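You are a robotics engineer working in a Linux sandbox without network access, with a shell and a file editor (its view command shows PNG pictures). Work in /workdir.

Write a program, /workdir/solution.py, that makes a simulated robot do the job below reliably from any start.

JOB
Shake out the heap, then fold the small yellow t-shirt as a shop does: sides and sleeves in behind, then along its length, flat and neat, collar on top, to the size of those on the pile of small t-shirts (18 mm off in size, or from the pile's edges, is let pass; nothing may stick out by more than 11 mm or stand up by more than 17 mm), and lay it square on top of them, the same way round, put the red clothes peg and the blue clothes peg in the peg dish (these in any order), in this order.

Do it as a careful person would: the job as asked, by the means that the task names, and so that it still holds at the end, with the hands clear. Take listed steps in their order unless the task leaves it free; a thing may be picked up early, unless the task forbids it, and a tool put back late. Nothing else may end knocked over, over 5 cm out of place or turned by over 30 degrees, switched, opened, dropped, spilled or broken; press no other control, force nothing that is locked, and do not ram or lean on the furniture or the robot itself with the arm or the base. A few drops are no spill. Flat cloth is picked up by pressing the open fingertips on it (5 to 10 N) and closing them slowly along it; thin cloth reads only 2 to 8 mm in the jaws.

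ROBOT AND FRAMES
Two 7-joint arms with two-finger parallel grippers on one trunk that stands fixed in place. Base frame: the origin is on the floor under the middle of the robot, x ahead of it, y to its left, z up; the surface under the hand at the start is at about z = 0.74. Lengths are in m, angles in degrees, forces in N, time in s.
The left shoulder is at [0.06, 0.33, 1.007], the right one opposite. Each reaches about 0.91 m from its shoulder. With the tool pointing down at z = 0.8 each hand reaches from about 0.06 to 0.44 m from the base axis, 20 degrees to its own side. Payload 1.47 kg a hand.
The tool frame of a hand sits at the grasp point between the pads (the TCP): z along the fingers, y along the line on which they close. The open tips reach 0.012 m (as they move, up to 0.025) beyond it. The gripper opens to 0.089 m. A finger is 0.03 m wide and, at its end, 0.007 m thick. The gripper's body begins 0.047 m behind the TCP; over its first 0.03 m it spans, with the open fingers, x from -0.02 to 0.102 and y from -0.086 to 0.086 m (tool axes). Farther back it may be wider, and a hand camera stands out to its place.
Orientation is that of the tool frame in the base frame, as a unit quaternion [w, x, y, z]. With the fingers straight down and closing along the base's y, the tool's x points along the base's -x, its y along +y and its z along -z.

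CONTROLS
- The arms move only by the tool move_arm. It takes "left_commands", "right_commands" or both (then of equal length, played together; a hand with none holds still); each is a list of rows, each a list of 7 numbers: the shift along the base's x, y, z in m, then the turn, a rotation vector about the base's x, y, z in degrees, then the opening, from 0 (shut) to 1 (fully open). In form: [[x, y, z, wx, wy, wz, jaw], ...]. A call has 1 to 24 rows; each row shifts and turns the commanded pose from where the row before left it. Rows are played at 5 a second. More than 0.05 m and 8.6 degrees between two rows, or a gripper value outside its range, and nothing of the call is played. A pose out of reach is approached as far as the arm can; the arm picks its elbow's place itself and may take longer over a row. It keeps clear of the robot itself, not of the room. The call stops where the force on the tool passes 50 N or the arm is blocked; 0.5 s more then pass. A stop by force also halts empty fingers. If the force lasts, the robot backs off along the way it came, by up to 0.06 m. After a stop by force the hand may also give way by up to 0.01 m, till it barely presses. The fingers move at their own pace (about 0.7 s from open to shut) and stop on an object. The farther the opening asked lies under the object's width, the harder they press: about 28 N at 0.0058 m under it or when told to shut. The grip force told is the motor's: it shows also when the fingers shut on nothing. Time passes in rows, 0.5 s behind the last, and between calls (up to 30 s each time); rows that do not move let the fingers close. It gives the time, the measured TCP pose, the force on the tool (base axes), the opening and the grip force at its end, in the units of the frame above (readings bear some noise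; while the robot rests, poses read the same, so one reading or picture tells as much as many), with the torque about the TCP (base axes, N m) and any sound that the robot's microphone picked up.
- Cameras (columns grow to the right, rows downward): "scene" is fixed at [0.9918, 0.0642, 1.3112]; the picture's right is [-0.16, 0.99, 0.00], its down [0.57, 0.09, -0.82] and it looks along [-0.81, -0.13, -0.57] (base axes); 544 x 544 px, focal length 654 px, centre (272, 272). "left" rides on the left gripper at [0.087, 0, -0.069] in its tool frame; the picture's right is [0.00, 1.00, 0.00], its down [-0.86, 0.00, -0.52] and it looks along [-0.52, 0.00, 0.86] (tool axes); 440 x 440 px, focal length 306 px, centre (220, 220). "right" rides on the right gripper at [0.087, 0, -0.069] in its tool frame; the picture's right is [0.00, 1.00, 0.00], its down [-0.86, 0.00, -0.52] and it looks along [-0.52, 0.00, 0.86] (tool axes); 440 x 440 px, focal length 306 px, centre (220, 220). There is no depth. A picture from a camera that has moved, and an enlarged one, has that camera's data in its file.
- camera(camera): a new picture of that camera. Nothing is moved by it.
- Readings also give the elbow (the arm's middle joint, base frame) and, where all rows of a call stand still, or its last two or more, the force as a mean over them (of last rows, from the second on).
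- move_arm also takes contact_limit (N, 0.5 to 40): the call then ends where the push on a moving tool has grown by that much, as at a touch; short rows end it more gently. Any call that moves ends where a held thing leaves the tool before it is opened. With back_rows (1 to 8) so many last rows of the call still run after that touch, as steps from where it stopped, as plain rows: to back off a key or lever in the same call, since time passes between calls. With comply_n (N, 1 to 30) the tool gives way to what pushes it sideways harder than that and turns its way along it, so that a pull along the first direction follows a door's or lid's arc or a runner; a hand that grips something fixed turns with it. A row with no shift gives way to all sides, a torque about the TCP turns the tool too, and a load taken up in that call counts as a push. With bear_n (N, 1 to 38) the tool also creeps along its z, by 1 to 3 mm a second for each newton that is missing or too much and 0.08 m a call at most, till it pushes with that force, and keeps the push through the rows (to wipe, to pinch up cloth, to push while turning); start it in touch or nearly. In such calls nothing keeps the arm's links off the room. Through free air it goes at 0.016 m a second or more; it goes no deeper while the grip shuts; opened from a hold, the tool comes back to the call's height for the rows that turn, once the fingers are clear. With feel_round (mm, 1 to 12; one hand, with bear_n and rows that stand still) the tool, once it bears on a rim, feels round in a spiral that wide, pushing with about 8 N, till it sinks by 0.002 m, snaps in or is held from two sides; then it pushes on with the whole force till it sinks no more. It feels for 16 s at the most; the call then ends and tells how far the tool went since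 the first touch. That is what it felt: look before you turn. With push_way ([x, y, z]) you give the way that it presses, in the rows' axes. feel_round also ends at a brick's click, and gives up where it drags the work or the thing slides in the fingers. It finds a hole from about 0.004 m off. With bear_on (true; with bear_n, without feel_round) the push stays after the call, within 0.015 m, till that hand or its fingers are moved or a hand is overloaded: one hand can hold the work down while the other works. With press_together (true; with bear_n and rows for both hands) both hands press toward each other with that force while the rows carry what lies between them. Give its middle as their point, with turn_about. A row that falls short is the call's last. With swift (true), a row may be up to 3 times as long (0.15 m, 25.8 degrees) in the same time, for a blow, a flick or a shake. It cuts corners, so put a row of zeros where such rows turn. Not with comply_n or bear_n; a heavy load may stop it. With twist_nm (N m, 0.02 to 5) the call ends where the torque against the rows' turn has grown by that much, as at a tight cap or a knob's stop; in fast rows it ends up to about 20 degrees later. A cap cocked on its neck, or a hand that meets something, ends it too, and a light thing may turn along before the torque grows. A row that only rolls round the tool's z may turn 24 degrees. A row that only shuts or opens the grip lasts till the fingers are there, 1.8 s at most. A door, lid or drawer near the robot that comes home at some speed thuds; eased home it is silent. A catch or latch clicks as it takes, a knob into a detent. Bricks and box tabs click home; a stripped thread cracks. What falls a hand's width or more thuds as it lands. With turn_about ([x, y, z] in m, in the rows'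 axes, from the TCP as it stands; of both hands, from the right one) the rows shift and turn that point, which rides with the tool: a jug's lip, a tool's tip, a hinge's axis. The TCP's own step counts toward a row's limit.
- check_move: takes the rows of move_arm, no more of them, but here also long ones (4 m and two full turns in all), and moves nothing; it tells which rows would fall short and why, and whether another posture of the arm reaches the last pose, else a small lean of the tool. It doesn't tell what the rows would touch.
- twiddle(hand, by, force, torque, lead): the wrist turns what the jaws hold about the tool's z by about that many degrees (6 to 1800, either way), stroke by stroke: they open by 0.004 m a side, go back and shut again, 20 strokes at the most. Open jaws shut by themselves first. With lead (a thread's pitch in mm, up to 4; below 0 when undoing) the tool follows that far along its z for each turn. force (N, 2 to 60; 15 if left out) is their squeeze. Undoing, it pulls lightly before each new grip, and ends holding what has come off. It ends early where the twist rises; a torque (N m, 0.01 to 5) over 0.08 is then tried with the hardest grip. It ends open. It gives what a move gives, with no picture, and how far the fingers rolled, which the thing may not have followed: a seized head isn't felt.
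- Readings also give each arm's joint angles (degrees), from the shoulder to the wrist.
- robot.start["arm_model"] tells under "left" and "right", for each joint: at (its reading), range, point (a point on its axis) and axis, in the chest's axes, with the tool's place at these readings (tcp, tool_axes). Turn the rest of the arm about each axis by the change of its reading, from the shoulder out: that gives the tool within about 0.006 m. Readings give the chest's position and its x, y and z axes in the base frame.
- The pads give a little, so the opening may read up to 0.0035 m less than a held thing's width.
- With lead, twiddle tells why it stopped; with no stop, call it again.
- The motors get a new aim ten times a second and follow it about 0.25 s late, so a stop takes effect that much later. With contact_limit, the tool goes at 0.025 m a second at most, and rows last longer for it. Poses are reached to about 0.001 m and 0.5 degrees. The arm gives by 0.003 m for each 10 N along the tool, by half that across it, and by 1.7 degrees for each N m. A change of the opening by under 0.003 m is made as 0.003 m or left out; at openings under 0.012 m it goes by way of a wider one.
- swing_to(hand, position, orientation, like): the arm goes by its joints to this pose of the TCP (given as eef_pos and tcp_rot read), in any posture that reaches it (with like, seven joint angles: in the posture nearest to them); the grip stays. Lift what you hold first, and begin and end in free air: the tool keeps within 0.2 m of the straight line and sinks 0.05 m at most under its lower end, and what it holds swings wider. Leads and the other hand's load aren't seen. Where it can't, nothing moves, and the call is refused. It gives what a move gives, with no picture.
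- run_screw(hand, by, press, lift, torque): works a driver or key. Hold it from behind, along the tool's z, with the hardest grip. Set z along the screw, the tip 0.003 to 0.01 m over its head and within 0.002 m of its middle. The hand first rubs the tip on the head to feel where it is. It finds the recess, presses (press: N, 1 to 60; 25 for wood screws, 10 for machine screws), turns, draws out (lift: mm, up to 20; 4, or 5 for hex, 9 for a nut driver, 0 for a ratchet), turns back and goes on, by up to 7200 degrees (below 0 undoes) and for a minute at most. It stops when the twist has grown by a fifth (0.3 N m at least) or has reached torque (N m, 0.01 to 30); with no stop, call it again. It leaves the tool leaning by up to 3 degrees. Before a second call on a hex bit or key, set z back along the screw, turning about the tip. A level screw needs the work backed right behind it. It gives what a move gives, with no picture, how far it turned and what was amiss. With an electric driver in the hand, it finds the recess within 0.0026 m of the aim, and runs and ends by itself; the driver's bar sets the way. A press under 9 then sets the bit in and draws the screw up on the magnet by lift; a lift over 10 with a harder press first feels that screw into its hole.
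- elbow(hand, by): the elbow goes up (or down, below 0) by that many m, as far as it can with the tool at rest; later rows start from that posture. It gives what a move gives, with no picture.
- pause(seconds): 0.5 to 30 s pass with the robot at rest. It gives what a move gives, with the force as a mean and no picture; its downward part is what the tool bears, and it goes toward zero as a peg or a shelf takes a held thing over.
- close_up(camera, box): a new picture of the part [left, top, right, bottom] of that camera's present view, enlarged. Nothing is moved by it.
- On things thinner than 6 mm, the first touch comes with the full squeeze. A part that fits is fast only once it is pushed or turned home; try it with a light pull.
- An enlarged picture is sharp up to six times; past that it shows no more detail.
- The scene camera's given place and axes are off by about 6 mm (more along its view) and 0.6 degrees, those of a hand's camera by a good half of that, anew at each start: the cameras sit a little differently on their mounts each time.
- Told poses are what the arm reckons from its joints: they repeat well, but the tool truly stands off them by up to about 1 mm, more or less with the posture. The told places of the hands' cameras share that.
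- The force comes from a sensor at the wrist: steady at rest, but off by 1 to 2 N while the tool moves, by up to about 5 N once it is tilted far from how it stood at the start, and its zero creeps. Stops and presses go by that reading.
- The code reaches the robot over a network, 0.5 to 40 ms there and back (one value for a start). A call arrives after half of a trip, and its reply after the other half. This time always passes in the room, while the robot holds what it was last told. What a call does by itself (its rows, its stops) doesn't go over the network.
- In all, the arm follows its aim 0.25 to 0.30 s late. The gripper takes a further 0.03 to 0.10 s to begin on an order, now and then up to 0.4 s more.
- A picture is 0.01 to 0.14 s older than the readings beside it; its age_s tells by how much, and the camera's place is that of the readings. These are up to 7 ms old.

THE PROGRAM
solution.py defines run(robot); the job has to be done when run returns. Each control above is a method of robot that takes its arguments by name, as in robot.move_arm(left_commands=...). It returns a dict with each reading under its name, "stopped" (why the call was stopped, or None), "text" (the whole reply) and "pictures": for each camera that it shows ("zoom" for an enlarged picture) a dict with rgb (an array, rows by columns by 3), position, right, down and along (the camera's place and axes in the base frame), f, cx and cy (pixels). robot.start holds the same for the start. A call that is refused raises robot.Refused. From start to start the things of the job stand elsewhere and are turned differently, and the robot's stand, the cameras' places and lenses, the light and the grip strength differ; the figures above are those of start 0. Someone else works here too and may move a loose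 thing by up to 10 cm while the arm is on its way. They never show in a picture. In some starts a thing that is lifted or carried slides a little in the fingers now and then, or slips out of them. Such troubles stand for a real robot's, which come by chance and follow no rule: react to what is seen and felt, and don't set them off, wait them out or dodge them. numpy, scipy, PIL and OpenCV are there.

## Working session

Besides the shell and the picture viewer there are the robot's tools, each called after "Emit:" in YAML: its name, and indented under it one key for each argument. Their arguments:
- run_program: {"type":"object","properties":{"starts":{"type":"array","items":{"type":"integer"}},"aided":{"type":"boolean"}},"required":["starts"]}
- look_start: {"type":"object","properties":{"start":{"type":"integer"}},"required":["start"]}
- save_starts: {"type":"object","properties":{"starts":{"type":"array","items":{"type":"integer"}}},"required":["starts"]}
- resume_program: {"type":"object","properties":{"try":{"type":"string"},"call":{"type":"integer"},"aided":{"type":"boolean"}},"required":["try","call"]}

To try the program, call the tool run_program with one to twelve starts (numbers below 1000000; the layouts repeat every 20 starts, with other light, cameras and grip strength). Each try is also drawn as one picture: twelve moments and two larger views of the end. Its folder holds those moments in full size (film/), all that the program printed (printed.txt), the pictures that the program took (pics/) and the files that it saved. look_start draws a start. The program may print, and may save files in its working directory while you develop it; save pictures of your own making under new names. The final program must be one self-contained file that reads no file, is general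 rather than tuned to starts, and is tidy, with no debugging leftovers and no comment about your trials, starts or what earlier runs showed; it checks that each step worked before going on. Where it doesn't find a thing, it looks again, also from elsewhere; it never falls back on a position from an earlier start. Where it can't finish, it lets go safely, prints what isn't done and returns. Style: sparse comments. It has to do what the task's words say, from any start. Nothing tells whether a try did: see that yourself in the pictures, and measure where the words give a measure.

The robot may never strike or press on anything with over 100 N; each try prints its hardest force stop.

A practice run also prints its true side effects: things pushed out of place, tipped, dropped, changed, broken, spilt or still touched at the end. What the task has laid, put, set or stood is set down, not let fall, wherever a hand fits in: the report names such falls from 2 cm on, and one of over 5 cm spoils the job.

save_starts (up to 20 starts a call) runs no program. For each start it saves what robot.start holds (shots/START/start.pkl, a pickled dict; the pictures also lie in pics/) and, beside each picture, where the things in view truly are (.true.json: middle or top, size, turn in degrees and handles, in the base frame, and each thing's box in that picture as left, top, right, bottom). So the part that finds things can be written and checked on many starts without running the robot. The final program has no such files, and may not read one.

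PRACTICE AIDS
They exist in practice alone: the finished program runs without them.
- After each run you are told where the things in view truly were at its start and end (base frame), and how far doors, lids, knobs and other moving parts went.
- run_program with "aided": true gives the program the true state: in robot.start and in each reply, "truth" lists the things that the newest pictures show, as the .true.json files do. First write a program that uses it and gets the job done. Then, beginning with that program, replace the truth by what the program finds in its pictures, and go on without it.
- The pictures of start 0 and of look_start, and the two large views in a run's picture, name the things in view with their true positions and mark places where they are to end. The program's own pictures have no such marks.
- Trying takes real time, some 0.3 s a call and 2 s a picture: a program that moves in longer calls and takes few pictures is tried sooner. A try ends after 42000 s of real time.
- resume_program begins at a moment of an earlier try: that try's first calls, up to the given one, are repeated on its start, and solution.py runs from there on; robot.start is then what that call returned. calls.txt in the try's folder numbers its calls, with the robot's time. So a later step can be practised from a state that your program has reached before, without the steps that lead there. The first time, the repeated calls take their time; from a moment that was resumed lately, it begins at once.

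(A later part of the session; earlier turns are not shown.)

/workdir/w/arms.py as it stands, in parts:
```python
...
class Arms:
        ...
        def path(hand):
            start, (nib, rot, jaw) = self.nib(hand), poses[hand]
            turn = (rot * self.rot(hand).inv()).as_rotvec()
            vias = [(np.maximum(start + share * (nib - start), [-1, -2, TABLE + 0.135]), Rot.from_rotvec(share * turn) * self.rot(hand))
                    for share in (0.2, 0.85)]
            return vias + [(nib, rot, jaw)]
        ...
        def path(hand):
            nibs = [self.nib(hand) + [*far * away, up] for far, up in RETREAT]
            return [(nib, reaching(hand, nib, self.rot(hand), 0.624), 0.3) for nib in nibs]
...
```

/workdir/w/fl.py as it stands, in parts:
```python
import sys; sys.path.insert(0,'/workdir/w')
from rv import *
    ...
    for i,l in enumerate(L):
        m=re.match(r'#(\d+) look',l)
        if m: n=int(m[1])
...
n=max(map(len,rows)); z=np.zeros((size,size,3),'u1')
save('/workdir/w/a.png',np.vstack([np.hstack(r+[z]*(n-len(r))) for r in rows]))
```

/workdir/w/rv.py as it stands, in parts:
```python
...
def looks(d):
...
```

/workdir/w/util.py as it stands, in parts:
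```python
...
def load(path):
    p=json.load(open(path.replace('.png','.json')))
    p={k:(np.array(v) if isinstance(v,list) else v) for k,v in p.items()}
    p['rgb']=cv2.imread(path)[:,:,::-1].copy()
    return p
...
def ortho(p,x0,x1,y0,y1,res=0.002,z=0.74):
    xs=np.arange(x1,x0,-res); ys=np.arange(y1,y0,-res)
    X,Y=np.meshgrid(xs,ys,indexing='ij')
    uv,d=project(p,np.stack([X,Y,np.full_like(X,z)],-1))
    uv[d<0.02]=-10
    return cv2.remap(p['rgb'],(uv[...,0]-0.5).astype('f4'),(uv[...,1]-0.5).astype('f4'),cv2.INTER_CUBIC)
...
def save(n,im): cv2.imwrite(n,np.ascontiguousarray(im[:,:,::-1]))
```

Emit:
run_program:
  starts: [900,901,902,904,905,909,911,912,914,916,917,918]
  aided: false

```text
start 900: the program ran to its end; ended at 811 s after 462 calls; force stops 1, the hardest at 50 N; side effects: none; picture: runs/031_start900/film.png
truly, at the start (base frame, m): small yellow t-shirt middle [0.487, -0.196, 0.776], its own corners (two of the hem, then the upper outer ends) [[0.404, -0.187, 0.742], [0.495, -0.17, 0.742], [0.505, -0.298, 0.741], [0.43, -0.123, 0.741]], the middle of its top edge [0.583, -0.26, 0.742], 17% lying open; red clothes peg middle [0.326, 0.133, 0.745], turned -81.0 degrees; peg dish top [0.506, 0.143, 0.744], turned -83.0 degrees; blue clothes peg middle [0.399, 0.149, 0.745], turned -88.0 degrees; peg dish middle [0.506, 0.143, 0.754], turned -83.0 degrees; small linen hamper middle [0.757, 0.176, 0.785], turned -62.0 degrees
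truly, at the end (base frame, m): small yellow t-shirt middle [0.648, -0.239, 0.754], its own corners (two of the hem, then the upper outer ends) [[0.739, -0.499, 0.747], [0.457, -0.318, 0.75], [0.707, -0.018, 0.742], [0.658, -0.42, 0.762]], the middle of its top edge [0.713, -0.159, 0.742], 43% lying open; red clothes peg middle [0.508, 0.125, 0.749], turned -173.0 degrees; peg dish top [0.506, 0.14, 0.744], turned -83.0 degrees; blue clothes peg middle [0.504, 0.154, 0.749], turned -172.0 degrees
Not done: the t-shirt would not lie flat

start 901: the program ran to its end; ended at 336 s after 191 calls; force stops 0; side effects: none; picture: runs/031_start901/film.png
truly, at the start (base frame, m): small yellow t-shirt middle [0.543, -0.314, 0.776], its own corners (two of the hem, then the upper outer ends) [[0.626, -0.323, 0.742], [0.534, -0.34, 0.742], [0.525, -0.213, 0.741], [0.6, -0.388, 0.741]], the middle of its top edge [0.447, -0.251, 0.742], 17% lying open; red clothes peg middle [0.386, 0.056, 0.745], turned -100.0 degrees; peg dish top [0.534, 0.08, 0.744], turned 175.0 degrees; blue clothes peg middle [0.436, 0.038, 0.745], turned -97.0 degrees; peg dish middle [0.534, 0.08, 0.754], turned 175.0 degrees
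truly, at the end (base frame, m): small yellow t-shirt middle [0.525, -0.663, 0.794], its own corners (two of the hem, then the upper outer ends) [[0.627, -0.651, 0.791], [0.616, -0.712, 0.792], [0.525, -0.725, 0.793], [0.553, -0.683, 0.794]], the middle of its top edge [0.642, -0.679, 0.79], 27% lying open; blue clothes peg middle [0.52, 0.078, 0.749], turned -95.0 degrees; small folded green t-shirt middle [0.54, -0.666, 0.771], turned -97.0 degrees; small folded blue t-shirt middle [0.536, -0.676, 0.75], turned -99.0 degrees; red patch lead middle [0.653, -0.802, 0.743]; red patch plug middle [0.765, -0.77, 0.747], turned -83.0 degrees; white patch lead middle [0.656, -0.91, 0.743]
Done.

start 902: the program ran to its end; ended at 401 s after 233 calls; force stops 0; side effects: none; picture: runs/031_start902/film.png
truly, at the start (base frame, m): small yellow t-shirt middle [0.437, -0.296, 0.776], its own corners (two of the hem, then the upper outer ends) [[0.354, -0.287, 0.742], [0.445, -0.27, 0.742], [0.455, -0.398, 0.741], [0.38, -0.223, 0.741]], the middle of its top edge [0.533, -0.36, 0.742], 17% lying open; red clothes peg middle [0.264, 0.023, 0.745], turned -83.0 degrees; peg dish top [0.474, 0.031, 0.744], turned -93.0 degrees; blue clothes peg middle [0.327, 0.051, 0.745], turned -86.0 degrees; peg dish middle [0.474, 0.031, 0.754], turned -93.0 degrees; small linen hamper middle [0.7, 0.077, 0.785], turned -84.0 degrees
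truly, at the end (base frame, m): small yellow t-shirt middle [0.423, -0.629, 0.794], its own corners (two of the hem, then the upper outer ends) [[0.509, -0.667, 0.802], [0.529, -0.693, 0.803], [0.422, -0.678, 0.791], [0.486, -0.577, 0.795]], the middle of its top edge [0.522, -0.652, 0.798], 26% lying open; small folded green t-shirt middle [0.422, -0.631, 0.771], turned -99.0 degrees; small folded blue t-shirt middle [0.42, -0.643, 0.75], turned -101.0 degrees; red patch lead middle [0.556, -0.85, 0.743]; catalogue drawer h middle [0.446, 0.637, 1.131], slid to 0.0 (shut 0.0, open 0.264)
truly, parts that move: catalogue drawer h slides from 0 (shut) to 264 (open) mm: 0 at the start, 0 to 0 on the way, 0 at the end; catalogue drawer l slides from 0 (shut) to 264 (open) mm: 0 at the start, 0 to 0 on the way, 0 at the end; catalogue drawer p slides from 0 (shut) to 264 (open) mm: 0 at the start, 0 to 0 on the way, 0 at the end
Done.

start 904: the program ran to its end; ended at 353 s after 202 calls; force stops 0; side effects: none; picture: runs/031_start904/film.png
truly, at the start (base frame, m): small yellow t-shirt middle [0.593, -0.264, 0.776], its own corners (two of the hem, then the upper outer ends) [[0.676, -0.273, 0.742], [0.584, -0.29, 0.742], [0.575, -0.163, 0.741], [0.65, -0.338, 0.741]], the middle of its top edge [0.497, -0.201, 0.742], 17% lying open; red clothes peg middle [0.426, 0.084, 0.745], turned -69.0 degrees; peg dish top [0.619, 0.113, 0.744], turned -81.0 degrees; blue clothes peg middle [0.481, 0.094, 0.745], turned -82.0 degrees; peg dish middle [0.619, 0.113, 0.754], turned -81.0 degrees
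truly, at the end (base frame, m): small yellow t-shirt middle [0.598, -0.606, 0.796], its own corners (two of the hem, then the upper outer ends) [[0.685, -0.521, 0.795], [0.706, -0.604, 0.803], [0.627, -0.632, 0.79], [0.621, -0.554, 0.795]], the middle of its top edge [0.698, -0.587, 0.817], 25% lying open; red clothes peg middle [0.62, 0.092, 0.749], turned -167.0 degrees; peg dish top [0.62, 0.111, 0.744], turned -80.0 degrees; blue clothes peg middle [0.612, 0.119, 0.749], turned -169.0 degrees; small folded green t-shirt middle [0.604, -0.608, 0.771], turned -78.0 degrees; red patch lead middle [0.706, -0.8, 0.743]; white patch lead middle [0.706, -0.86, 0.743]
Done.

start 905: the program ran to its end; ended at 652 s after 365 calls; force stops 0; side effects: none; picture: runs/031_start905/film.png
truly, at the start (base frame, m): small yellow t-shirt middle [0.643, -0.314, 0.776], its own corners (two of the hem, then the upper outer ends) [[0.726, -0.323, 0.742], [0.634, -0.34, 0.742], [0.625, -0.213, 0.741], [0.7, -0.388, 0.741]], the middle of its top edge [0.547, -0.251, 0.742], 17% lying open; red clothes peg middle [0.467, 0.004, 0.745], turned -74.0 degrees; peg dish top [0.692, 0.014, 0.744], turned 162.0 degrees; blue clothes peg middle [0.521, 0.035, 0.745], turned -94.0 degrees; peg dish middle [0.692, 0.014, 0.754], turned 162.0 degrees; small folded green t-shirt middle [0.607, -0.649, 0.771], turned -87.0 degrees
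truly, at the end (base frame, m): small yellow t-shirt middle [0.68, -0.253, 0.747], its own corners (two of the hem, then the upper outer ends) [[0.443, -0.416, 0.743], [0.474, -0.082, 0.742], [0.803, -0.058, 0.743], [0.78, -0.417, 0.741]], the middle of its top edge [0.884, -0.27, 0.748], 79% lying open; red clothes peg middle [0.714, 0.018, 0.749], turned -101.0 degrees; peg dish top [0.697, 0.022, 0.744], turned 167.0 degrees; blue clothes peg middle [0.687, 0.023, 0.749], turned -101.0 degrees
Not done: the t-shirt would not lie flat

start 909: the program ran to its end; ended at 397 s after 227 calls; force stops 0; side effects: none; picture: runs/031_start909/film.png
truly, at the start (base frame, m): small yellow t-shirt middle [0.637, -0.296, 0.776], its own corners (two of the hem, then the upper outer ends) [[0.554, -0.287, 0.742], [0.645, -0.27, 0.742], [0.655, -0.398, 0.741], [0.58, -0.223, 0.741]], the middle of its top edge [0.733, -0.36, 0.742], 17% lying open; red clothes peg middle [0.481, 0.034, 0.745], turned -93.0 degrees; peg dish top [0.643, 0.001, 0.744], turned -5.0 degrees; blue clothes peg middle [0.536, 0.026, 0.745], turned -95.0 degrees; peg dish middle [0.643, 0.001, 0.754], turned -5.0 degrees
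truly, at the end (base frame, m): small yellow t-shirt middle [0.609, -0.637, 0.798], its own corners (two of the hem, then the upper outer ends) [[0.711, -0.591, 0.809], [0.703, -0.673, 0.821], [0.6, -0.661, 0.794], [0.64, -0.588, 0.794]], the middle of its top edge [0.7, -0.641, 0.803], 25% lying open; red clothes peg middle [0.659, -0.001, 0.749], turned -94.0 degrees; peg dish top [0.643, 0.001, 0.744], turned -5.0 degrees; blue clothes peg middle [0.631, -0.001, 0.749], turned -93.0 degrees; small folded green t-shirt middle [0.607, -0.639, 0.771], turned -78.0 degrees; small folded blue t-shirt middle [0.609, -0.637, 0.75], turned -80.0 degrees; red patch lead middle [0.756, -0.85, 0.743]
truly, parts that move: catalogue drawer o slides from 0 (shut) to 264 (open) mm: 0 at the start, 0 to 0 on the way, 0 at the end
Done.

start 911: the program ran to its end; ended at 827 s after 450 calls; force stops 0; side effects: none; picture: runs/031_start911/film.png
truly, at the start (base frame, m): small yellow t-shirt middle [0.643, -0.314, 0.776], its own corners (two of the hem, then the upper outer ends) [[0.726, -0.323, 0.742], [0.634, -0.34, 0.742], [0.625, -0.213, 0.741], [0.7, -0.388, 0.741]], the middle of its top edge [0.547, -0.251, 0.742], 17% lying open; red clothes peg middle [0.464, 0.012, 0.745], turned -99.0 degrees; peg dish top [0.628, 0.033, 0.744], turned -127.0 degrees; blue clothes peg middle [0.519, 0.031, 0.745], turned -71.0 degrees; peg dish middle [0.628, 0.033, 0.754], turned -127.0 degrees
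truly, at the end (base frame, m): small yellow t-shirt middle [0.629, -0.246, 0.754], its own corners (two of the hem, then the upper outer ends) [[0.636, -0.162, 0.742], [0.427, -0.065, 0.742], [0.697, -0.279, 0.755], [0.769, -0.391, 0.742]], the middle of its top edge [0.753, -0.257, 0.742], 42% lying open; red clothes peg middle [0.618, 0.022, 0.749], turned 145.0 degrees; peg dish top [0.628, 0.033, 0.744], turned -126.0 degrees; blue clothes peg middle [0.636, 0.044, 0.749], turned 145.0 degrees; catalogue drawer g middle [0.469, 0.637, 1.131], slid to 0.0 (shut 0.0, open 0.264)
truly, parts that move: catalogue drawer g slides from 0 (shut) to 264 (open) mm: 0 at the start, 0 to 0 on the way, 0 at the end; catalogue drawer k slides from 0 (shut) to 264 (open) mm: 0 at the start, 0 to 0 on the way, 0 at the end; catalogue drawer o slides from 0 (shut) to 264 (open) mm: 0 at the start, 0 to 0 on the way, 0 at the end
Not done: the t-shirt would not lie flat

start 912: the program ran to its end; ended at 884 s after 490 calls; force stops 0; side effects: none; picture: runs/031_start912/film.png
truly, at the start (base frame, m): small yellow t-shirt middle [0.637, -0.246, 0.776], its own corners (two of the hem, then the upper outer ends) [[0.554, -0.237, 0.742], [0.645, -0.22, 0.742], [0.655, -0.348, 0.741], [0.58, -0.173, 0.741]], the middle of its top edge [0.733, -0.31, 0.742], 17% lying open; red clothes peg middle [0.48, 0.102, 0.745], turned -91.0 degrees; peg dish top [0.632, 0.053, 0.744], turned -71.0 degrees; blue clothes peg middle [0.53, 0.105, 0.745], turned -90.0 degrees; peg dish middle [0.632, 0.053, 0.754], turned -71.0 degrees
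truly, at the end (base frame, m): small yellow t-shirt middle [0.71, -0.285, 0.746], its own corners (two of the hem, then the upper outer ends) [[0.494, -0.49, 0.742], [0.436, -0.155, 0.751], [0.795, -0.137, 0.767], [0.865, -0.514, 0.748]], the middle of its top edge [0.891, -0.243, 0.742], 85% lying open; red clothes peg middle [0.633, 0.045, 0.749], turned -165.0 degrees; peg dish top [0.631, 0.059, 0.744], turned -75.0 degrees; blue clothes peg middle [0.628, 0.072, 0.749], turned -163.0 degrees
truly, parts that move: catalogue drawer k slides from 0 (shut) to 264 (open) mm: 0 at the start, 0 to 0 on the way, 0 at the end
Not done: the t-shirt would not lie flat

start 914: the program ran to its end; ended at 1276 s after 689 calls; force stops 0; side effects: none; picture: runs/031_start914/film.png
truly, at the start (base frame, m): small yellow t-shirt middle [0.493, -0.214, 0.776], its own corners (two of the hem, then the upper outer ends) [[0.576, -0.223, 0.742], [0.484, -0.24, 0.742], [0.475, -0.113, 0.741], [0.55, -0.288, 0.741]], the middle of its top edge [0.397, -0.151, 0.742], 17% lying open; red clothes peg middle [0.326, 0.117, 0.745], turned -76.0 degrees; peg dish top [0.461, 0.207, 0.744], turned 91.0 degrees; blue clothes peg middle [0.373, 0.154, 0.745], turned -88.0 degrees; peg dish middle [0.461, 0.207, 0.754], turned 91.0 degrees; small linen hamper middle [0.745, 0.188, 0.785], turned -117.0 degrees
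truly, at the end (base frame, m): small yellow t-shirt middle [0.501, -0.521, 0.794], its own corners (two of the hem, then the upper outer ends) [[0.624, -0.54, 0.799], [0.591, -0.606, 0.8], [0.484, -0.571, 0.795], [0.574, -0.511, 0.795]], the middle of its top edge [0.575, -0.583, 0.792], 27% lying open; red clothes peg middle [0.457, 0.193, 0.749], turned -177.0 degrees; peg dish top [0.461, 0.209, 0.744], turned 90.0 degrees; blue clothes peg middle [0.46, 0.222, 0.749], turned 180.0 degrees; small folded green t-shirt middle [0.495, -0.521, 0.771], turned -122.0 degrees; small folded blue t-shirt middle [0.491, -0.543, 0.75], turned -109.0 degrees; red patch lead middle [0.606, -0.75, 0.743]
Done.

start 916: the program ran to its end; ended at 440 s after 260 calls; force stops 0; side effects: none; picture: runs/031_start916/film.png
truly, at the start (base frame, m): small yellow t-shirt middle [0.637, -0.296, 0.776], its own corners (two of the hem, then the upper outer ends) [[0.554, -0.287, 0.742], [0.645, -0.27, 0.742], [0.655, -0.397, 0.741], [0.58, -0.222, 0.741]], the middle of its top edge [0.733, -0.36, 0.742], 17% lying open; red clothes peg middle [0.485, 0.01, 0.745], turned -85.0 degrees; peg dish top [0.631, 0.036, 0.744], turned -64.0 degrees; blue clothes peg middle [0.522, 0.041, 0.745], turned -90.0 degrees; peg dish middle [0.631, 0.036, 0.754], turned -64.0 degrees
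truly, at the end (base frame, m): small yellow t-shirt middle [0.655, -0.657, 0.797], its own corners (two of the hem, then the upper outer ends) [[0.784, -0.638, 0.803], [0.725, -0.713, 0.797], [0.658, -0.729, 0.793], [0.705, -0.612, 0.793]], the middle of its top edge [0.767, -0.669, 0.801], 25% lying open; red clothes peg middle [0.638, 0.022, 0.749], turned -153.0 degrees; peg dish top [0.632, 0.036, 0.744], turned -64.0 degrees; blue clothes peg middle [0.625, 0.046, 0.749], turned -154.0 degrees; small folded green t-shirt middle [0.666, -0.656, 0.771], turned -109.0 degrees; red patch lead middle [0.756, -0.849, 0.743]; white patch lead middle [0.756, -0.91, 0.743]
Done.

start 917: the program ran to its end; ended at 397 s after 234 calls; force stops 0; side effects: none; picture: runs/031_start917/film.png
truly, at the start (base frame, m): small yellow t-shirt middle [0.437, -0.196, 0.776], its own corners (two of the hem, then the upper outer ends) [[0.354, -0.187, 0.742], [0.445, -0.17, 0.742], [0.455, -0.298, 0.741], [0.38, -0.123, 0.741]], the middle of its top edge [0.533, -0.26, 0.742], 17% lying open; red clothes peg middle [0.286, 0.111, 0.745], turned -90.0 degrees; peg dish top [0.486, 0.14, 0.744], turned -115.0 degrees; blue clothes peg middle [0.32, 0.121, 0.745], turned -93.0 degrees; peg dish middle [0.486, 0.14, 0.754], turned -115.0 degrees; small linen hamper middle [0.701, 0.149, 0.785], turned -71.0 degrees
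truly, at the end (base frame, m): small yellow t-shirt middle [0.463, -0.551, 0.794], its own corners (two of the hem, then the upper outer ends) [[0.537, -0.556, 0.802], [0.566, -0.578, 0.792], [0.482, -0.606, 0.79], [0.512, -0.501, 0.791]], the middle of its top edge [0.58, -0.552, 0.796], 26% lying open; red clothes peg middle [0.477, 0.124, 0.749], turned 156.0 degrees; peg dish top [0.486, 0.14, 0.744], turned -115.0 degrees; blue clothes peg middle [0.488, 0.15, 0.749], turned 154.0 degrees; small folded green t-shirt middle [0.475, -0.549, 0.771], turned -98.0 degrees; small folded blue t-shirt middle [0.476, -0.562, 0.75], turned -101.0 degrees; red patch lead middle [0.573, -0.688, 0.743]; red patch plug middle [0.664, -0.599, 0.747], turned -53.0 degrees; white patch lead middle [0.556, -0.81, 0.743]
Done.

start 918: the program ran to its end; ended at 708 s after 414 calls; force stops 0; side effects: none; picture: runs/031_start918/film.png
truly, at the start (base frame, m): small yellow t-shirt middle [0.537, -0.296, 0.776], its own corners (two of the hem, then the upper outer ends) [[0.454, -0.287, 0.742], [0.545, -0.27, 0.742], [0.555, -0.398, 0.741], [0.48, -0.223, 0.741]], the middle of its top edge [0.633, -0.36, 0.742], 17% lying open; red clothes peg middle [0.382, 0.005, 0.745], turned -69.0 degrees; peg dish top [0.537, 0.042, 0.744], turned -91.0 degrees; blue clothes peg middle [0.442, 0.036, 0.745], turned -85.0 degrees; peg dish middle [0.537, 0.042, 0.754], turned -91.0 degrees
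truly, at the end (base frame, m): small yellow t-shirt middle [0.546, -0.284, 0.749], its own corners (two of the hem, then the upper outer ends) [[0.674, -0.545, 0.742], [0.453, -0.372, 0.741], [0.646, -0.036, 0.75], [0.333, -0.38, 0.75]], the middle of its top edge [0.467, -0.125, 0.742], 57% lying open; red clothes peg middle [0.538, 0.029, 0.749], turned 179.0 degrees; peg dish top [0.539, 0.043, 0.744], turned -91.0 degrees; blue clothes peg middle [0.536, 0.058, 0.749], turned 179.0 degrees
Not done: the t-shirt would not lie flat
```

```bash
cd /workdir; for r in runs/031_start*; do echo "== $(basename $r) $(grep -h '^#[0-9]* \[' $r/log.txt | tail -1 | awk '{print $2}')"; grep -h "^STATE\|^REDO\|^SETTLED\|^RESULT\|^packet\|Trace\|REFUSED" $r/log.txt | awk '/^STATE/{h=($0~/hem None/)?"":"h"; f=($0~/flat True/)?"F":""; u=($0~/face_up True/)?"U":""; printf "%s(%s%s%s%s) ",$2,substr($NF,1,5),h,f,u; next} /^packet/{printf "P[%s %s] ",$(NF-1),$NF; next} /^RESULT/{next} {printf "\n   %s\n",$0}'; echo; done
```

```text
== 031_start900 [810.6s/18385]
heap(0.031) line(0.070) spread(0.124) again(0.136h) laid(0.176hF) 
        > REFUSED swing_to it found no way there; nothing moved
P[0.2253 0.2102] 
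   REDO
line(0.056) spread(0.104) again(0.070) line(0.062) spread(0.104) again(0.080) line(0.062) spread(0.105) again(0.082) line(0.078) spread(0.098) again(0.065) line(0.065) spread(0.099) again(0.068) line(0.073) spread(0.109) again(0.139h) laid(0.174hFU) line(0.063) spread(0.080) 
== 031_start901 [336.5s/7140]
heap(0.031) line(0.059) spread(0.123h) laid(0.173hF) P[0.25 0.2197] P[0.2511 0.2172] P[0.2524 0.2149] P[0.2529 0.2154] P[0.2382 0.2117] P[0.2387 0.2141] 
   SETTLED 0.0073 True False
P[0.2402 0.2137] P[0.2397 0.2119] P[0.2415 0.2126] P[0.2396 0.2124] 
== 031_start902 [400.9s/8350]
heap(0.031) line(0.064) spread(0.122) again(0.131h) laid(0.174hF) P[0.2378 0.204] P[0.239 0.2037] P[0.2403 0.2021] P[0.2405 0.203] P[0.2364 0.2046] P[0.2372 0.2034] P[0.2415 0.2006] 
   SETTLED 0.0105 True False
P[0.2421 0.2011] P[0.2422 0.2023] P[0.2427 0.2007] P[0.2417 0.2015] 
== 031_start904 [352.7s/7747]
heap(0.030) line(0.066) spread(0.121) again(0.118h) laid(0.17hF) P[0.2449 0.199] P[0.2444 0.2013] P[0.2475 0.1965] P[0.2482 0.1963] P[0.2294 0.1968] 
   SETTLED 0.0135 True False
P[0.2296 0.196] P[0.2274 0.1975] P[0.228 0.1988] P[0.2278 0.1982] 
== 031_start905 [652.4s/14617]
heap(0.031) line(0.074) spread(0.130h) laid(0.158h) again(0.125h) laid(0.161h) line(0.088) spread(0.116) again(0.077) line(0.060) spread(0.112) again(0.074) line(0.069) spread(0.110) again(0.126) line(0.061) heap(0.061) line(0.064) spread(0.111) again(0.144h) laid(0.165h) heap(0.165) line(0.070) spread(0.112h) laid(0.151h) 
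== 031_start909 [396.8s/8012]
heap(0.032) line(0.085) spread(0.115) again(0.137h) laid(0.173hF) P[0.2393 0.2104] P[0.2412 0.2124] P[0.242 0.2065] P[0.2401 0.2068] P[0.2396 0.2076] P[0.2372 0.2054] 
   SETTLED 0.0075 True False
P[0.2371 0.2052] P[0.2427 0.2064] P[0.2394 0.2065] P[0.2349 0.2071] 
== 031_start911 [826.9s/18114]
heap(0.032) line(0.071) spread(0.128) again(0.124h) laid(0.168h) again(0.134h) laid(0.182hF) 
   REDO
line(0.058) spread(0.049) again(0.117h) laid(0.155h) again(0.150h) laid(0.172hF) 
   REDO
line(0.073) spread(0.063) again(0.161) again(0.161) line(0.078) spread(0.105) again(0.131h) laid(0.159hU) line(0.063) spread(0.140h) laid(0.164h) again(0.131h) laid(0.172h) line(0.080) 
== 031_start912 [884.4s/19382]
heap(0.032) line(0.065) spread(0.121) again(0.129h) laid(0.165h) again(0.147h) laid(0.174hF) P[0.2476 0.2129] P[0.247 0.2142] P[0.2494 0.2135] P[0.2499 0.2136] P[0.2484 0.2107] P[0.2457 0.2091] 
   REDO
line(0.052) spread(0.089) heap(0.089) line(0.058) spread(0.098) heap(0.098) line(0.065) spread(0.108) line(0.043) spread(0.089) again(0.069) line(0.058) spread(0.105) again(0.130) line(0.065) spread(0.115h) laid(0.146hU) line(0.060) spread(0.161h) 
== 031_start914 [1275.6s/23282]
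heap(0.032) line(0.070) spread(0.048) line(0.072) spread(0.111) again(0.142h) laid(0.170hF) P[0.247 0.2378] 
   REDO
line(0.066) spread(0.099) again(0.139) line(0.083) spread(0.110) again(0.134h) laid(0.171hFU) line(0.077) spread(0.100) again(0.124h) laid(0.175hF) P[0.2496 0.2037] P[0.248 0.2061] P[0.2481 0.2029] P[0.2487 0.2012] P[0.2472 0.1995] P[0.2436 0.1918] P[0.2394 0.1962] P[0.2391 0.1969] 
   SETTLED 0.0183 True False

   REDO
line(0.066) spread(0.096) again(0.097) line(0.066) spread(0.087) again(0.123h) laid(0.171hF) P[0.2408 0.2122] P[0.2399 0.2115] P[0.2423 0.2075] P[0.2421 0.2088] P[0.2402 0.2074] P[0.2372 0.2017] P[0.241 0.2037] P[0.2433 0.2044] P[0.2441 0.2049] 
   SETTLED 0.0121 True False
P[0.2441 0.2041] P[0.2465 0.2051] P[0.2444 0.2043] P[0.2456 0.2059] 
== 031_start916 [440.3s/8860]
heap(0.030) line(0.065) spread(0.101) again(0.134h) laid(0.169h) again(0.129h) laid(0.168hF) P[0.2527 0.2083] P[0.2555 0.2058] P[0.2589 0.2025] P[0.2573 0.2017] P[0.236 0.2074] 
   SETTLED 0.0124 True False
P[0.2359 0.2074] P[0.2457 0.2067] P[0.246 0.208] P[0.2456 0.2067] P[0.2458 0.2081] P[0.2457 0.2065] P[0.2461 0.2073] 
== 031_start917 [397.0s/8607]
heap(0.031) line(0.069) spread(0.120h) laid(0.171h) again(0.128h) laid(0.174hF) P[0.2511 0.2082] P[0.2503 0.2108] P[0.2525 0.2094] P[0.2506 0.2061] P[0.2503 0.2063] P[0.2381 0.2103] P[0.2373 0.2106] 
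   SETTLED 0.0137 True False
P[0.2375 0.2102] P[0.2373 0.2118] P[0.2371 0.2114] P[0.2375 0.2112] 
== 031_start918 [707.6s/14307]
heap(0.032) line(0.053) spread(0.111) again(0.090) line(0.061) spread(0.101) again(0.128) line(0.060) spread(0.088) again(0.129) line(0.065) spread(0.132) again(0.127) line(0.085) spread(0.114) again(0.129) line(0.077) spread(0.108) again(0.078) line(0.064) spread(0.152h) laid(0.162hFU) line(0.059) spread(0.068) again(0.108) 
```

```bash
cd /workdir; cat w/fl.py; cat > w/f2.py <<'E'
import sys; sys.path.insert(0,'/workdir/w')
from rv import *
size=int(sys.argv[2]); n=int(sys.argv[3]); tiles=[]
for spec in sys.argv[1].split(','):
    s,*rng=spec.split(':'); d=f'/workdir/runs/{sys.argv[4] if len(sys.argv)>4 else "031"}_start{s}'
    L=open(d+'/log.txt').read().split('\n'); ls={l[1]:l[0] for l in looks(d)}; T=[]; last=None
    for i,l in enumerate(L):
        m=re.match(r'#(\d+) look',l)
        if m: last=int(m[1])
        if l.startswith('survey'): base=[float(x) for x in l.split('[')[2].split(']')[0].split()]
        if l.startswith('STATE'):
            p=load(ls[last]); W=0.72; box=(base[0]-0.1,base[0]-0.1+W,base[1]-W/2-0.02,base[1]+W/2-0.02); res=W/size
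            im=ortho(p,*box,res,0.745)[:size,:size].copy()
            j=i+1; got=False
            while j<len(L) and not L[j].startswith('STATE'):
                if 'pinch' in L[j] and ' w0.00' in L[j] and not got:
                    got=True
                    for h,xyz,w in re.findall(r'([lr]):\[(.*?)\].*?w([\d.]+)',L[j]):
                        q=[float(x) for x in xyz.split()]; uv=(int((box[3]-q[1])/res),int((box[1]-q[0])/res))
                        cv2.circle(im,uv,4,(255,0,255) if h=='l' else (0,0,255),2)
                j+=1
            cv2.putText(im,f"{s}.{len(T)} {l.split()[1]} {l.split()[-1][:5]}",(3,13),0,0.45,(0,0,255),1); T.append(im)
    if rng: T=T[int(rng[0]):int(rng[1])]
    tiles+=T
tiles+=[tiles[0]*0]*(-len(tiles)%n)
save('/workdir/w/a.png',np.vstack([np.hstack(tiles[i:i+n]) for i in range(0,len(tiles),n)]))
E
rm -f w/a.png; python3 w/f2.py 900:5:26 300 6
```

```text
import sys; sys.path.insert(0,'/workdir/w')
from rv import *
size=int(sys.argv[2]); rows=[]; W=0.8
for rs in sys.argv[1].split(','):
    run,s=rs.split(':'); d=f'/workdir/runs/{run}_start{s}'; L=open(d+'/log.txt').read().split('\n'); F={n:(f,t) for f,n,c,t,_ in looks(d)}; n=0; row=[]
    for i,l in enumerate(L):
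        m=re.match(r'#(\d+) look',l)
        if m: n=int(m[1])
        if l.startswith('survey'): b=[float(x) for x in re.findall(r'-?\d+\.\d*',l)][3:5]
        if l.startswith('STATE'):
            f,t=F[n]; x0,y0=b[0]+0.2,b[1]-0.03; im=ortho(load(f),x0-W/2,x0+W/2,y0-W/2,y0+W/2,W/size,0.745)[:size,:size].copy()
            uv=lambda q:(int((y0+W/2-q[1])/W*size),int((x0+W/2-q[0])/W*size))
            if t:
                for nm,q in zip(['H','H','S','S','N'],t['own_corners']+[t['neck']]):
                    cv2.putText(im,nm,(uv(q)[0]-3,uv(q)[1]+3),0,0.4,(255,0,255),1)
            for k in L[i+1:i+6]:
                if k.startswith('  stand'): cv2.circle(im,uv([float(x) for x in re.findall(r'-?\d+\.\d*',k)]),4,(0,0,255),1)
            cv2.putText(im,f"{s} #{n} {l.split()[1]}",(4,12),0,0.42,(0,0,255),1); row.append(im)
    rows.append(row[1:])
n=max(map(len,rows)); z=np.zeros((size,size,3),'u1')
save('/workdir/w/a.png',np.vstack([np.hstack(r+[z]*(n-len(r))) for r in rows]))
```

View /workdir/w/a.png

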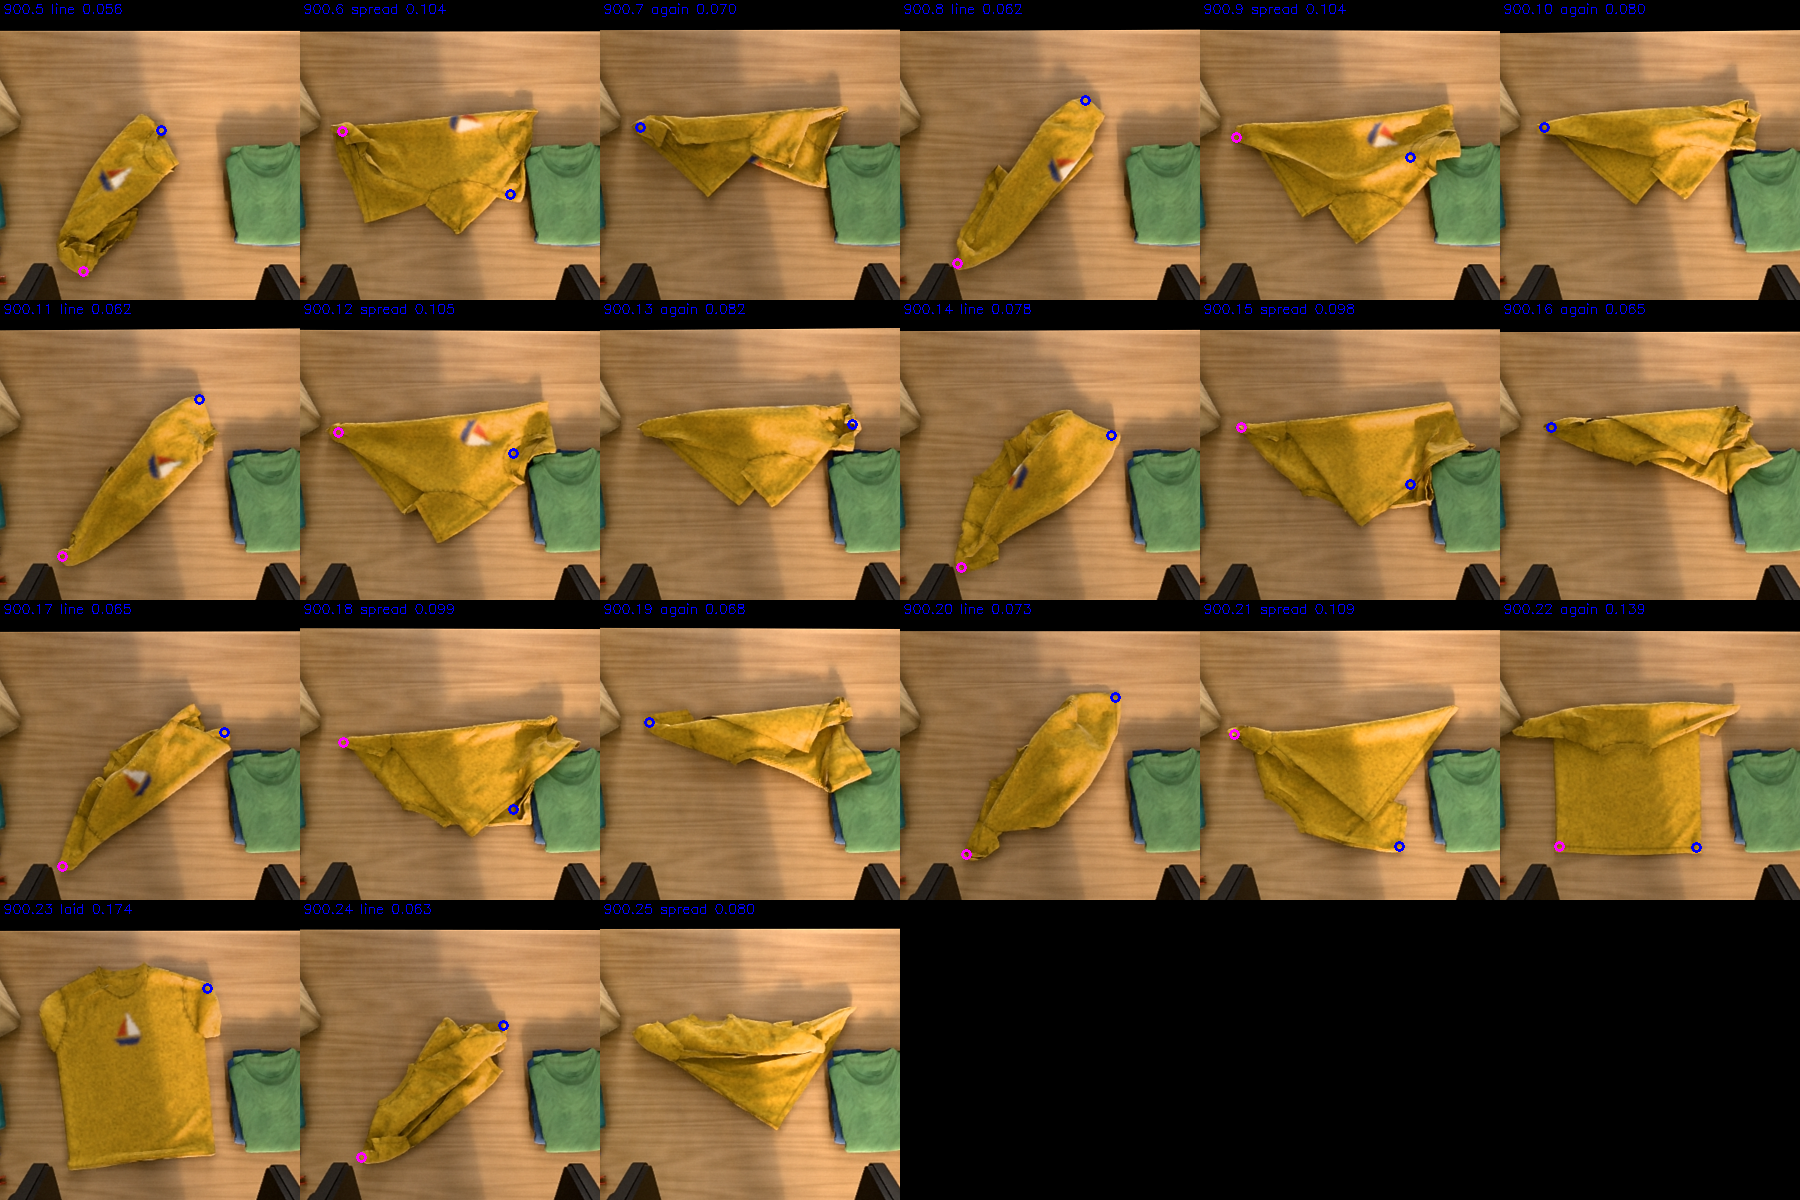

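```bash
cd /workdir; rm -f w/a.png; python3 w/f2.py 918,905 250 8
```

```text
(no output)
```

View /workdir/w/a.png

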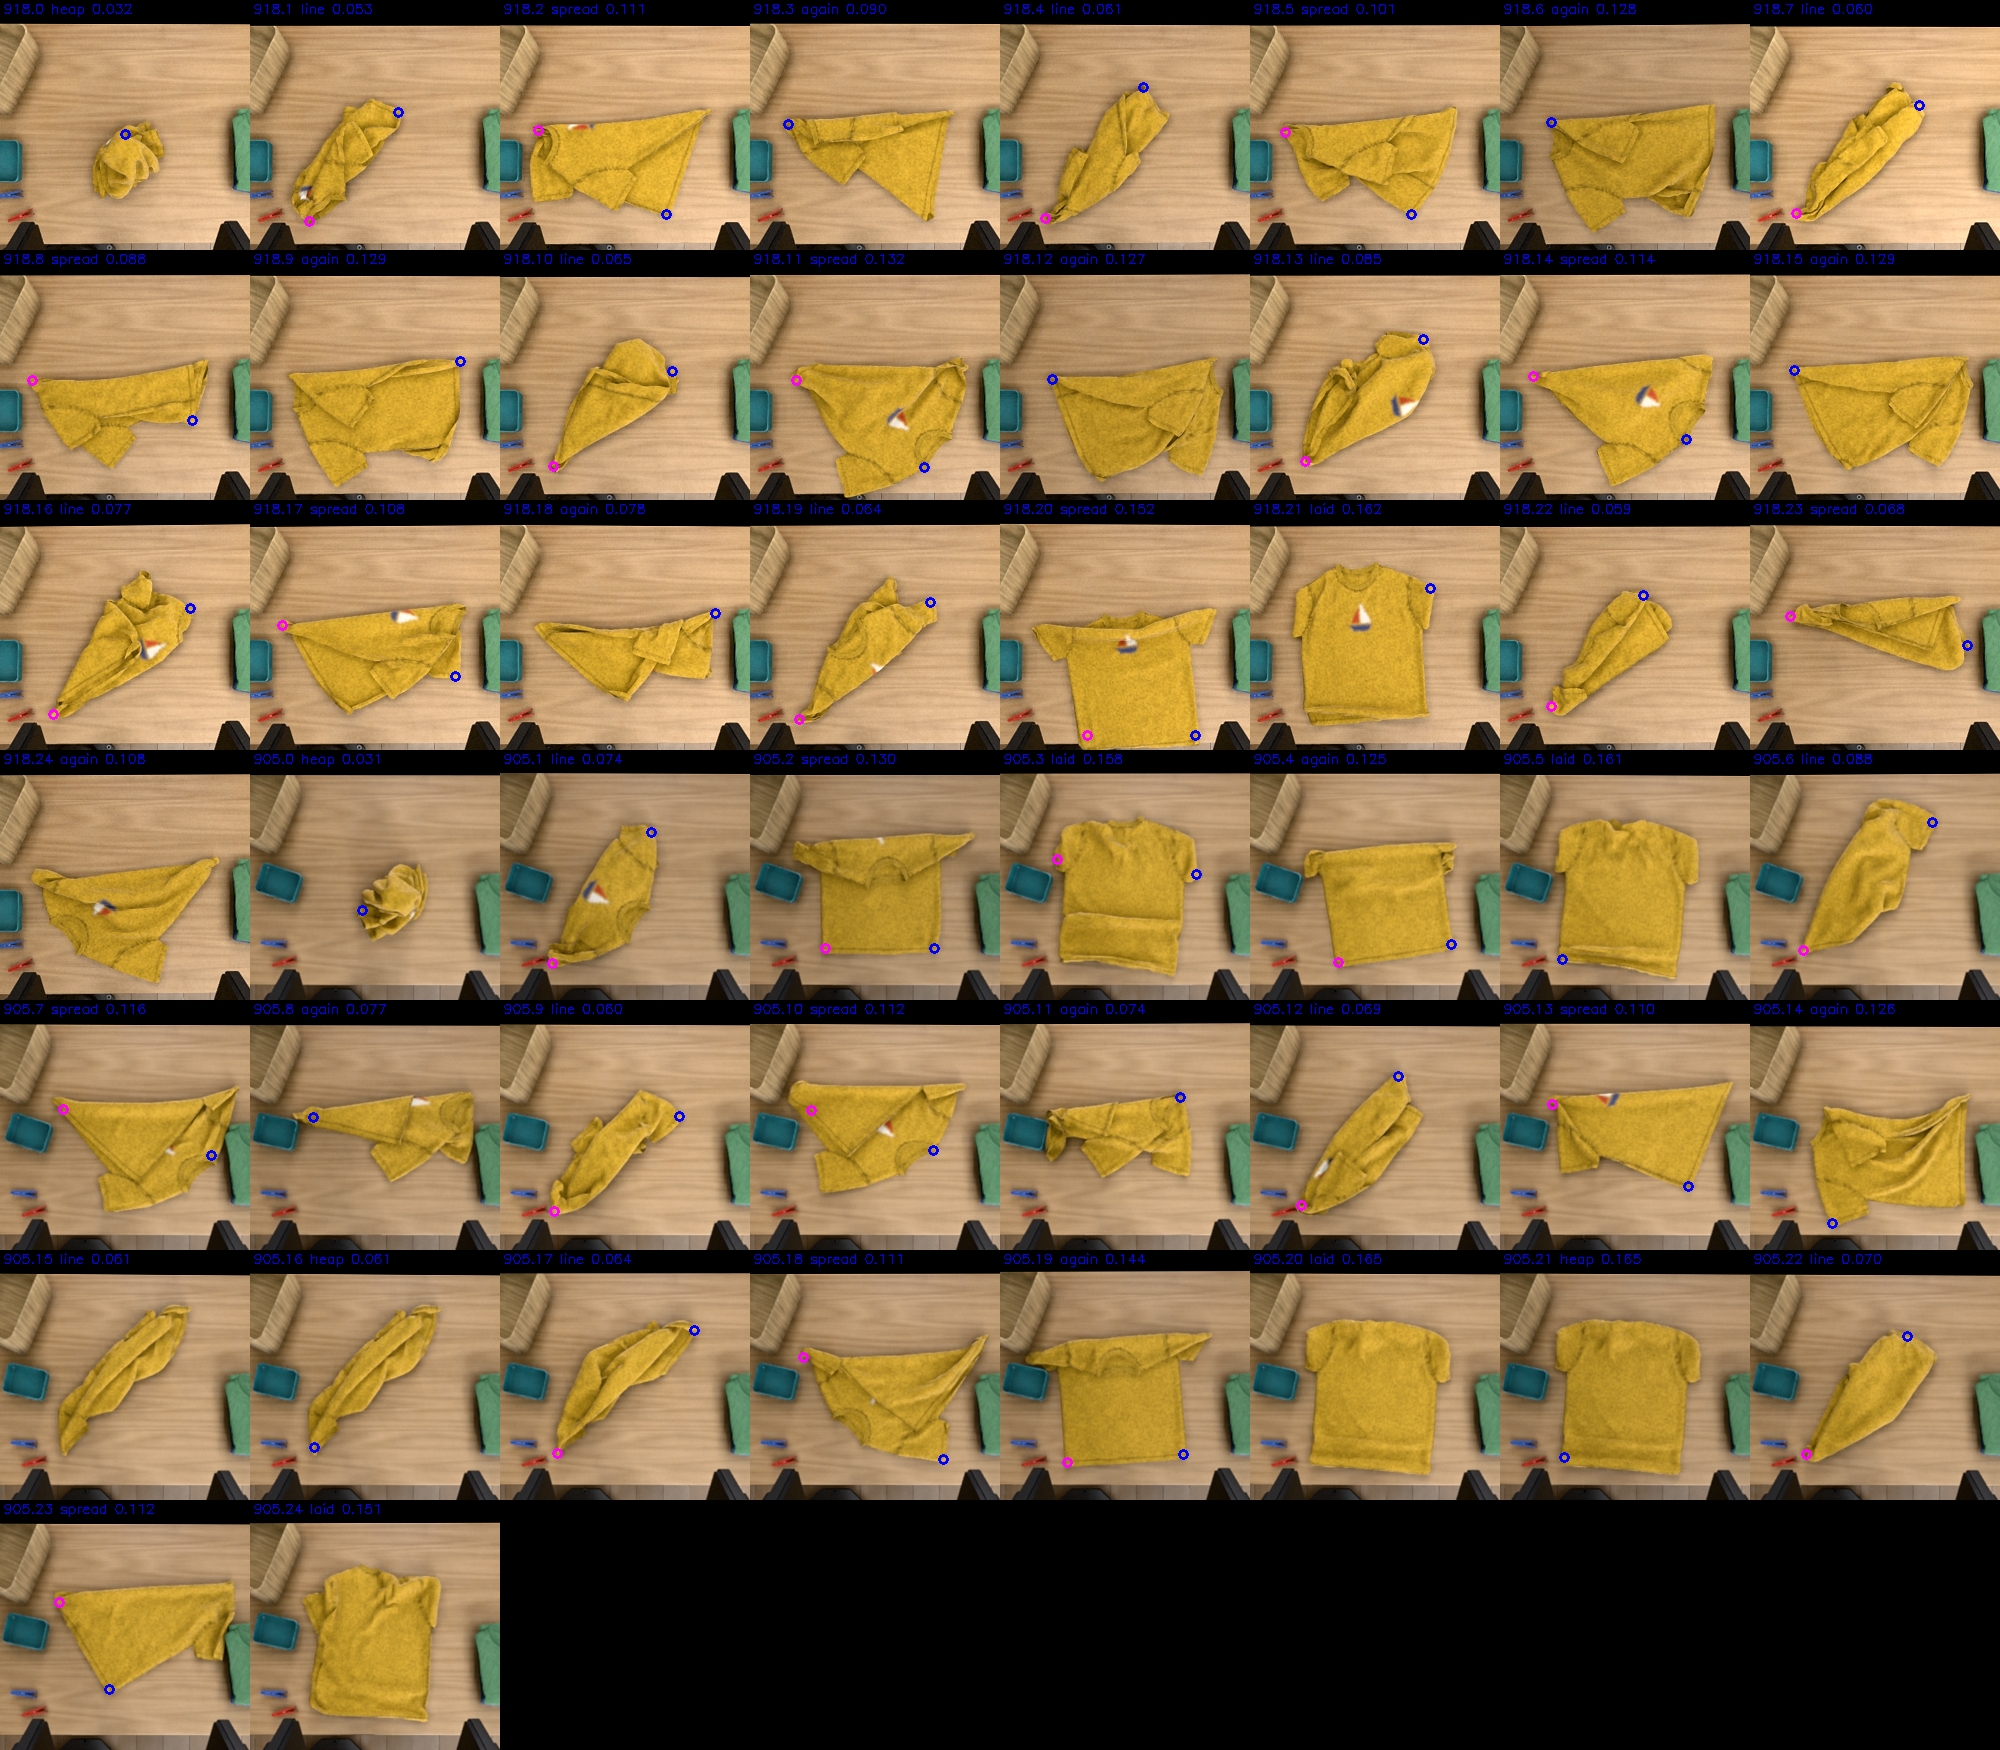

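```bash
cd /workdir; rm -f w/a.png; python3 w/f2.py 911,912:3:30 250 8
```

```text
(no output)
```

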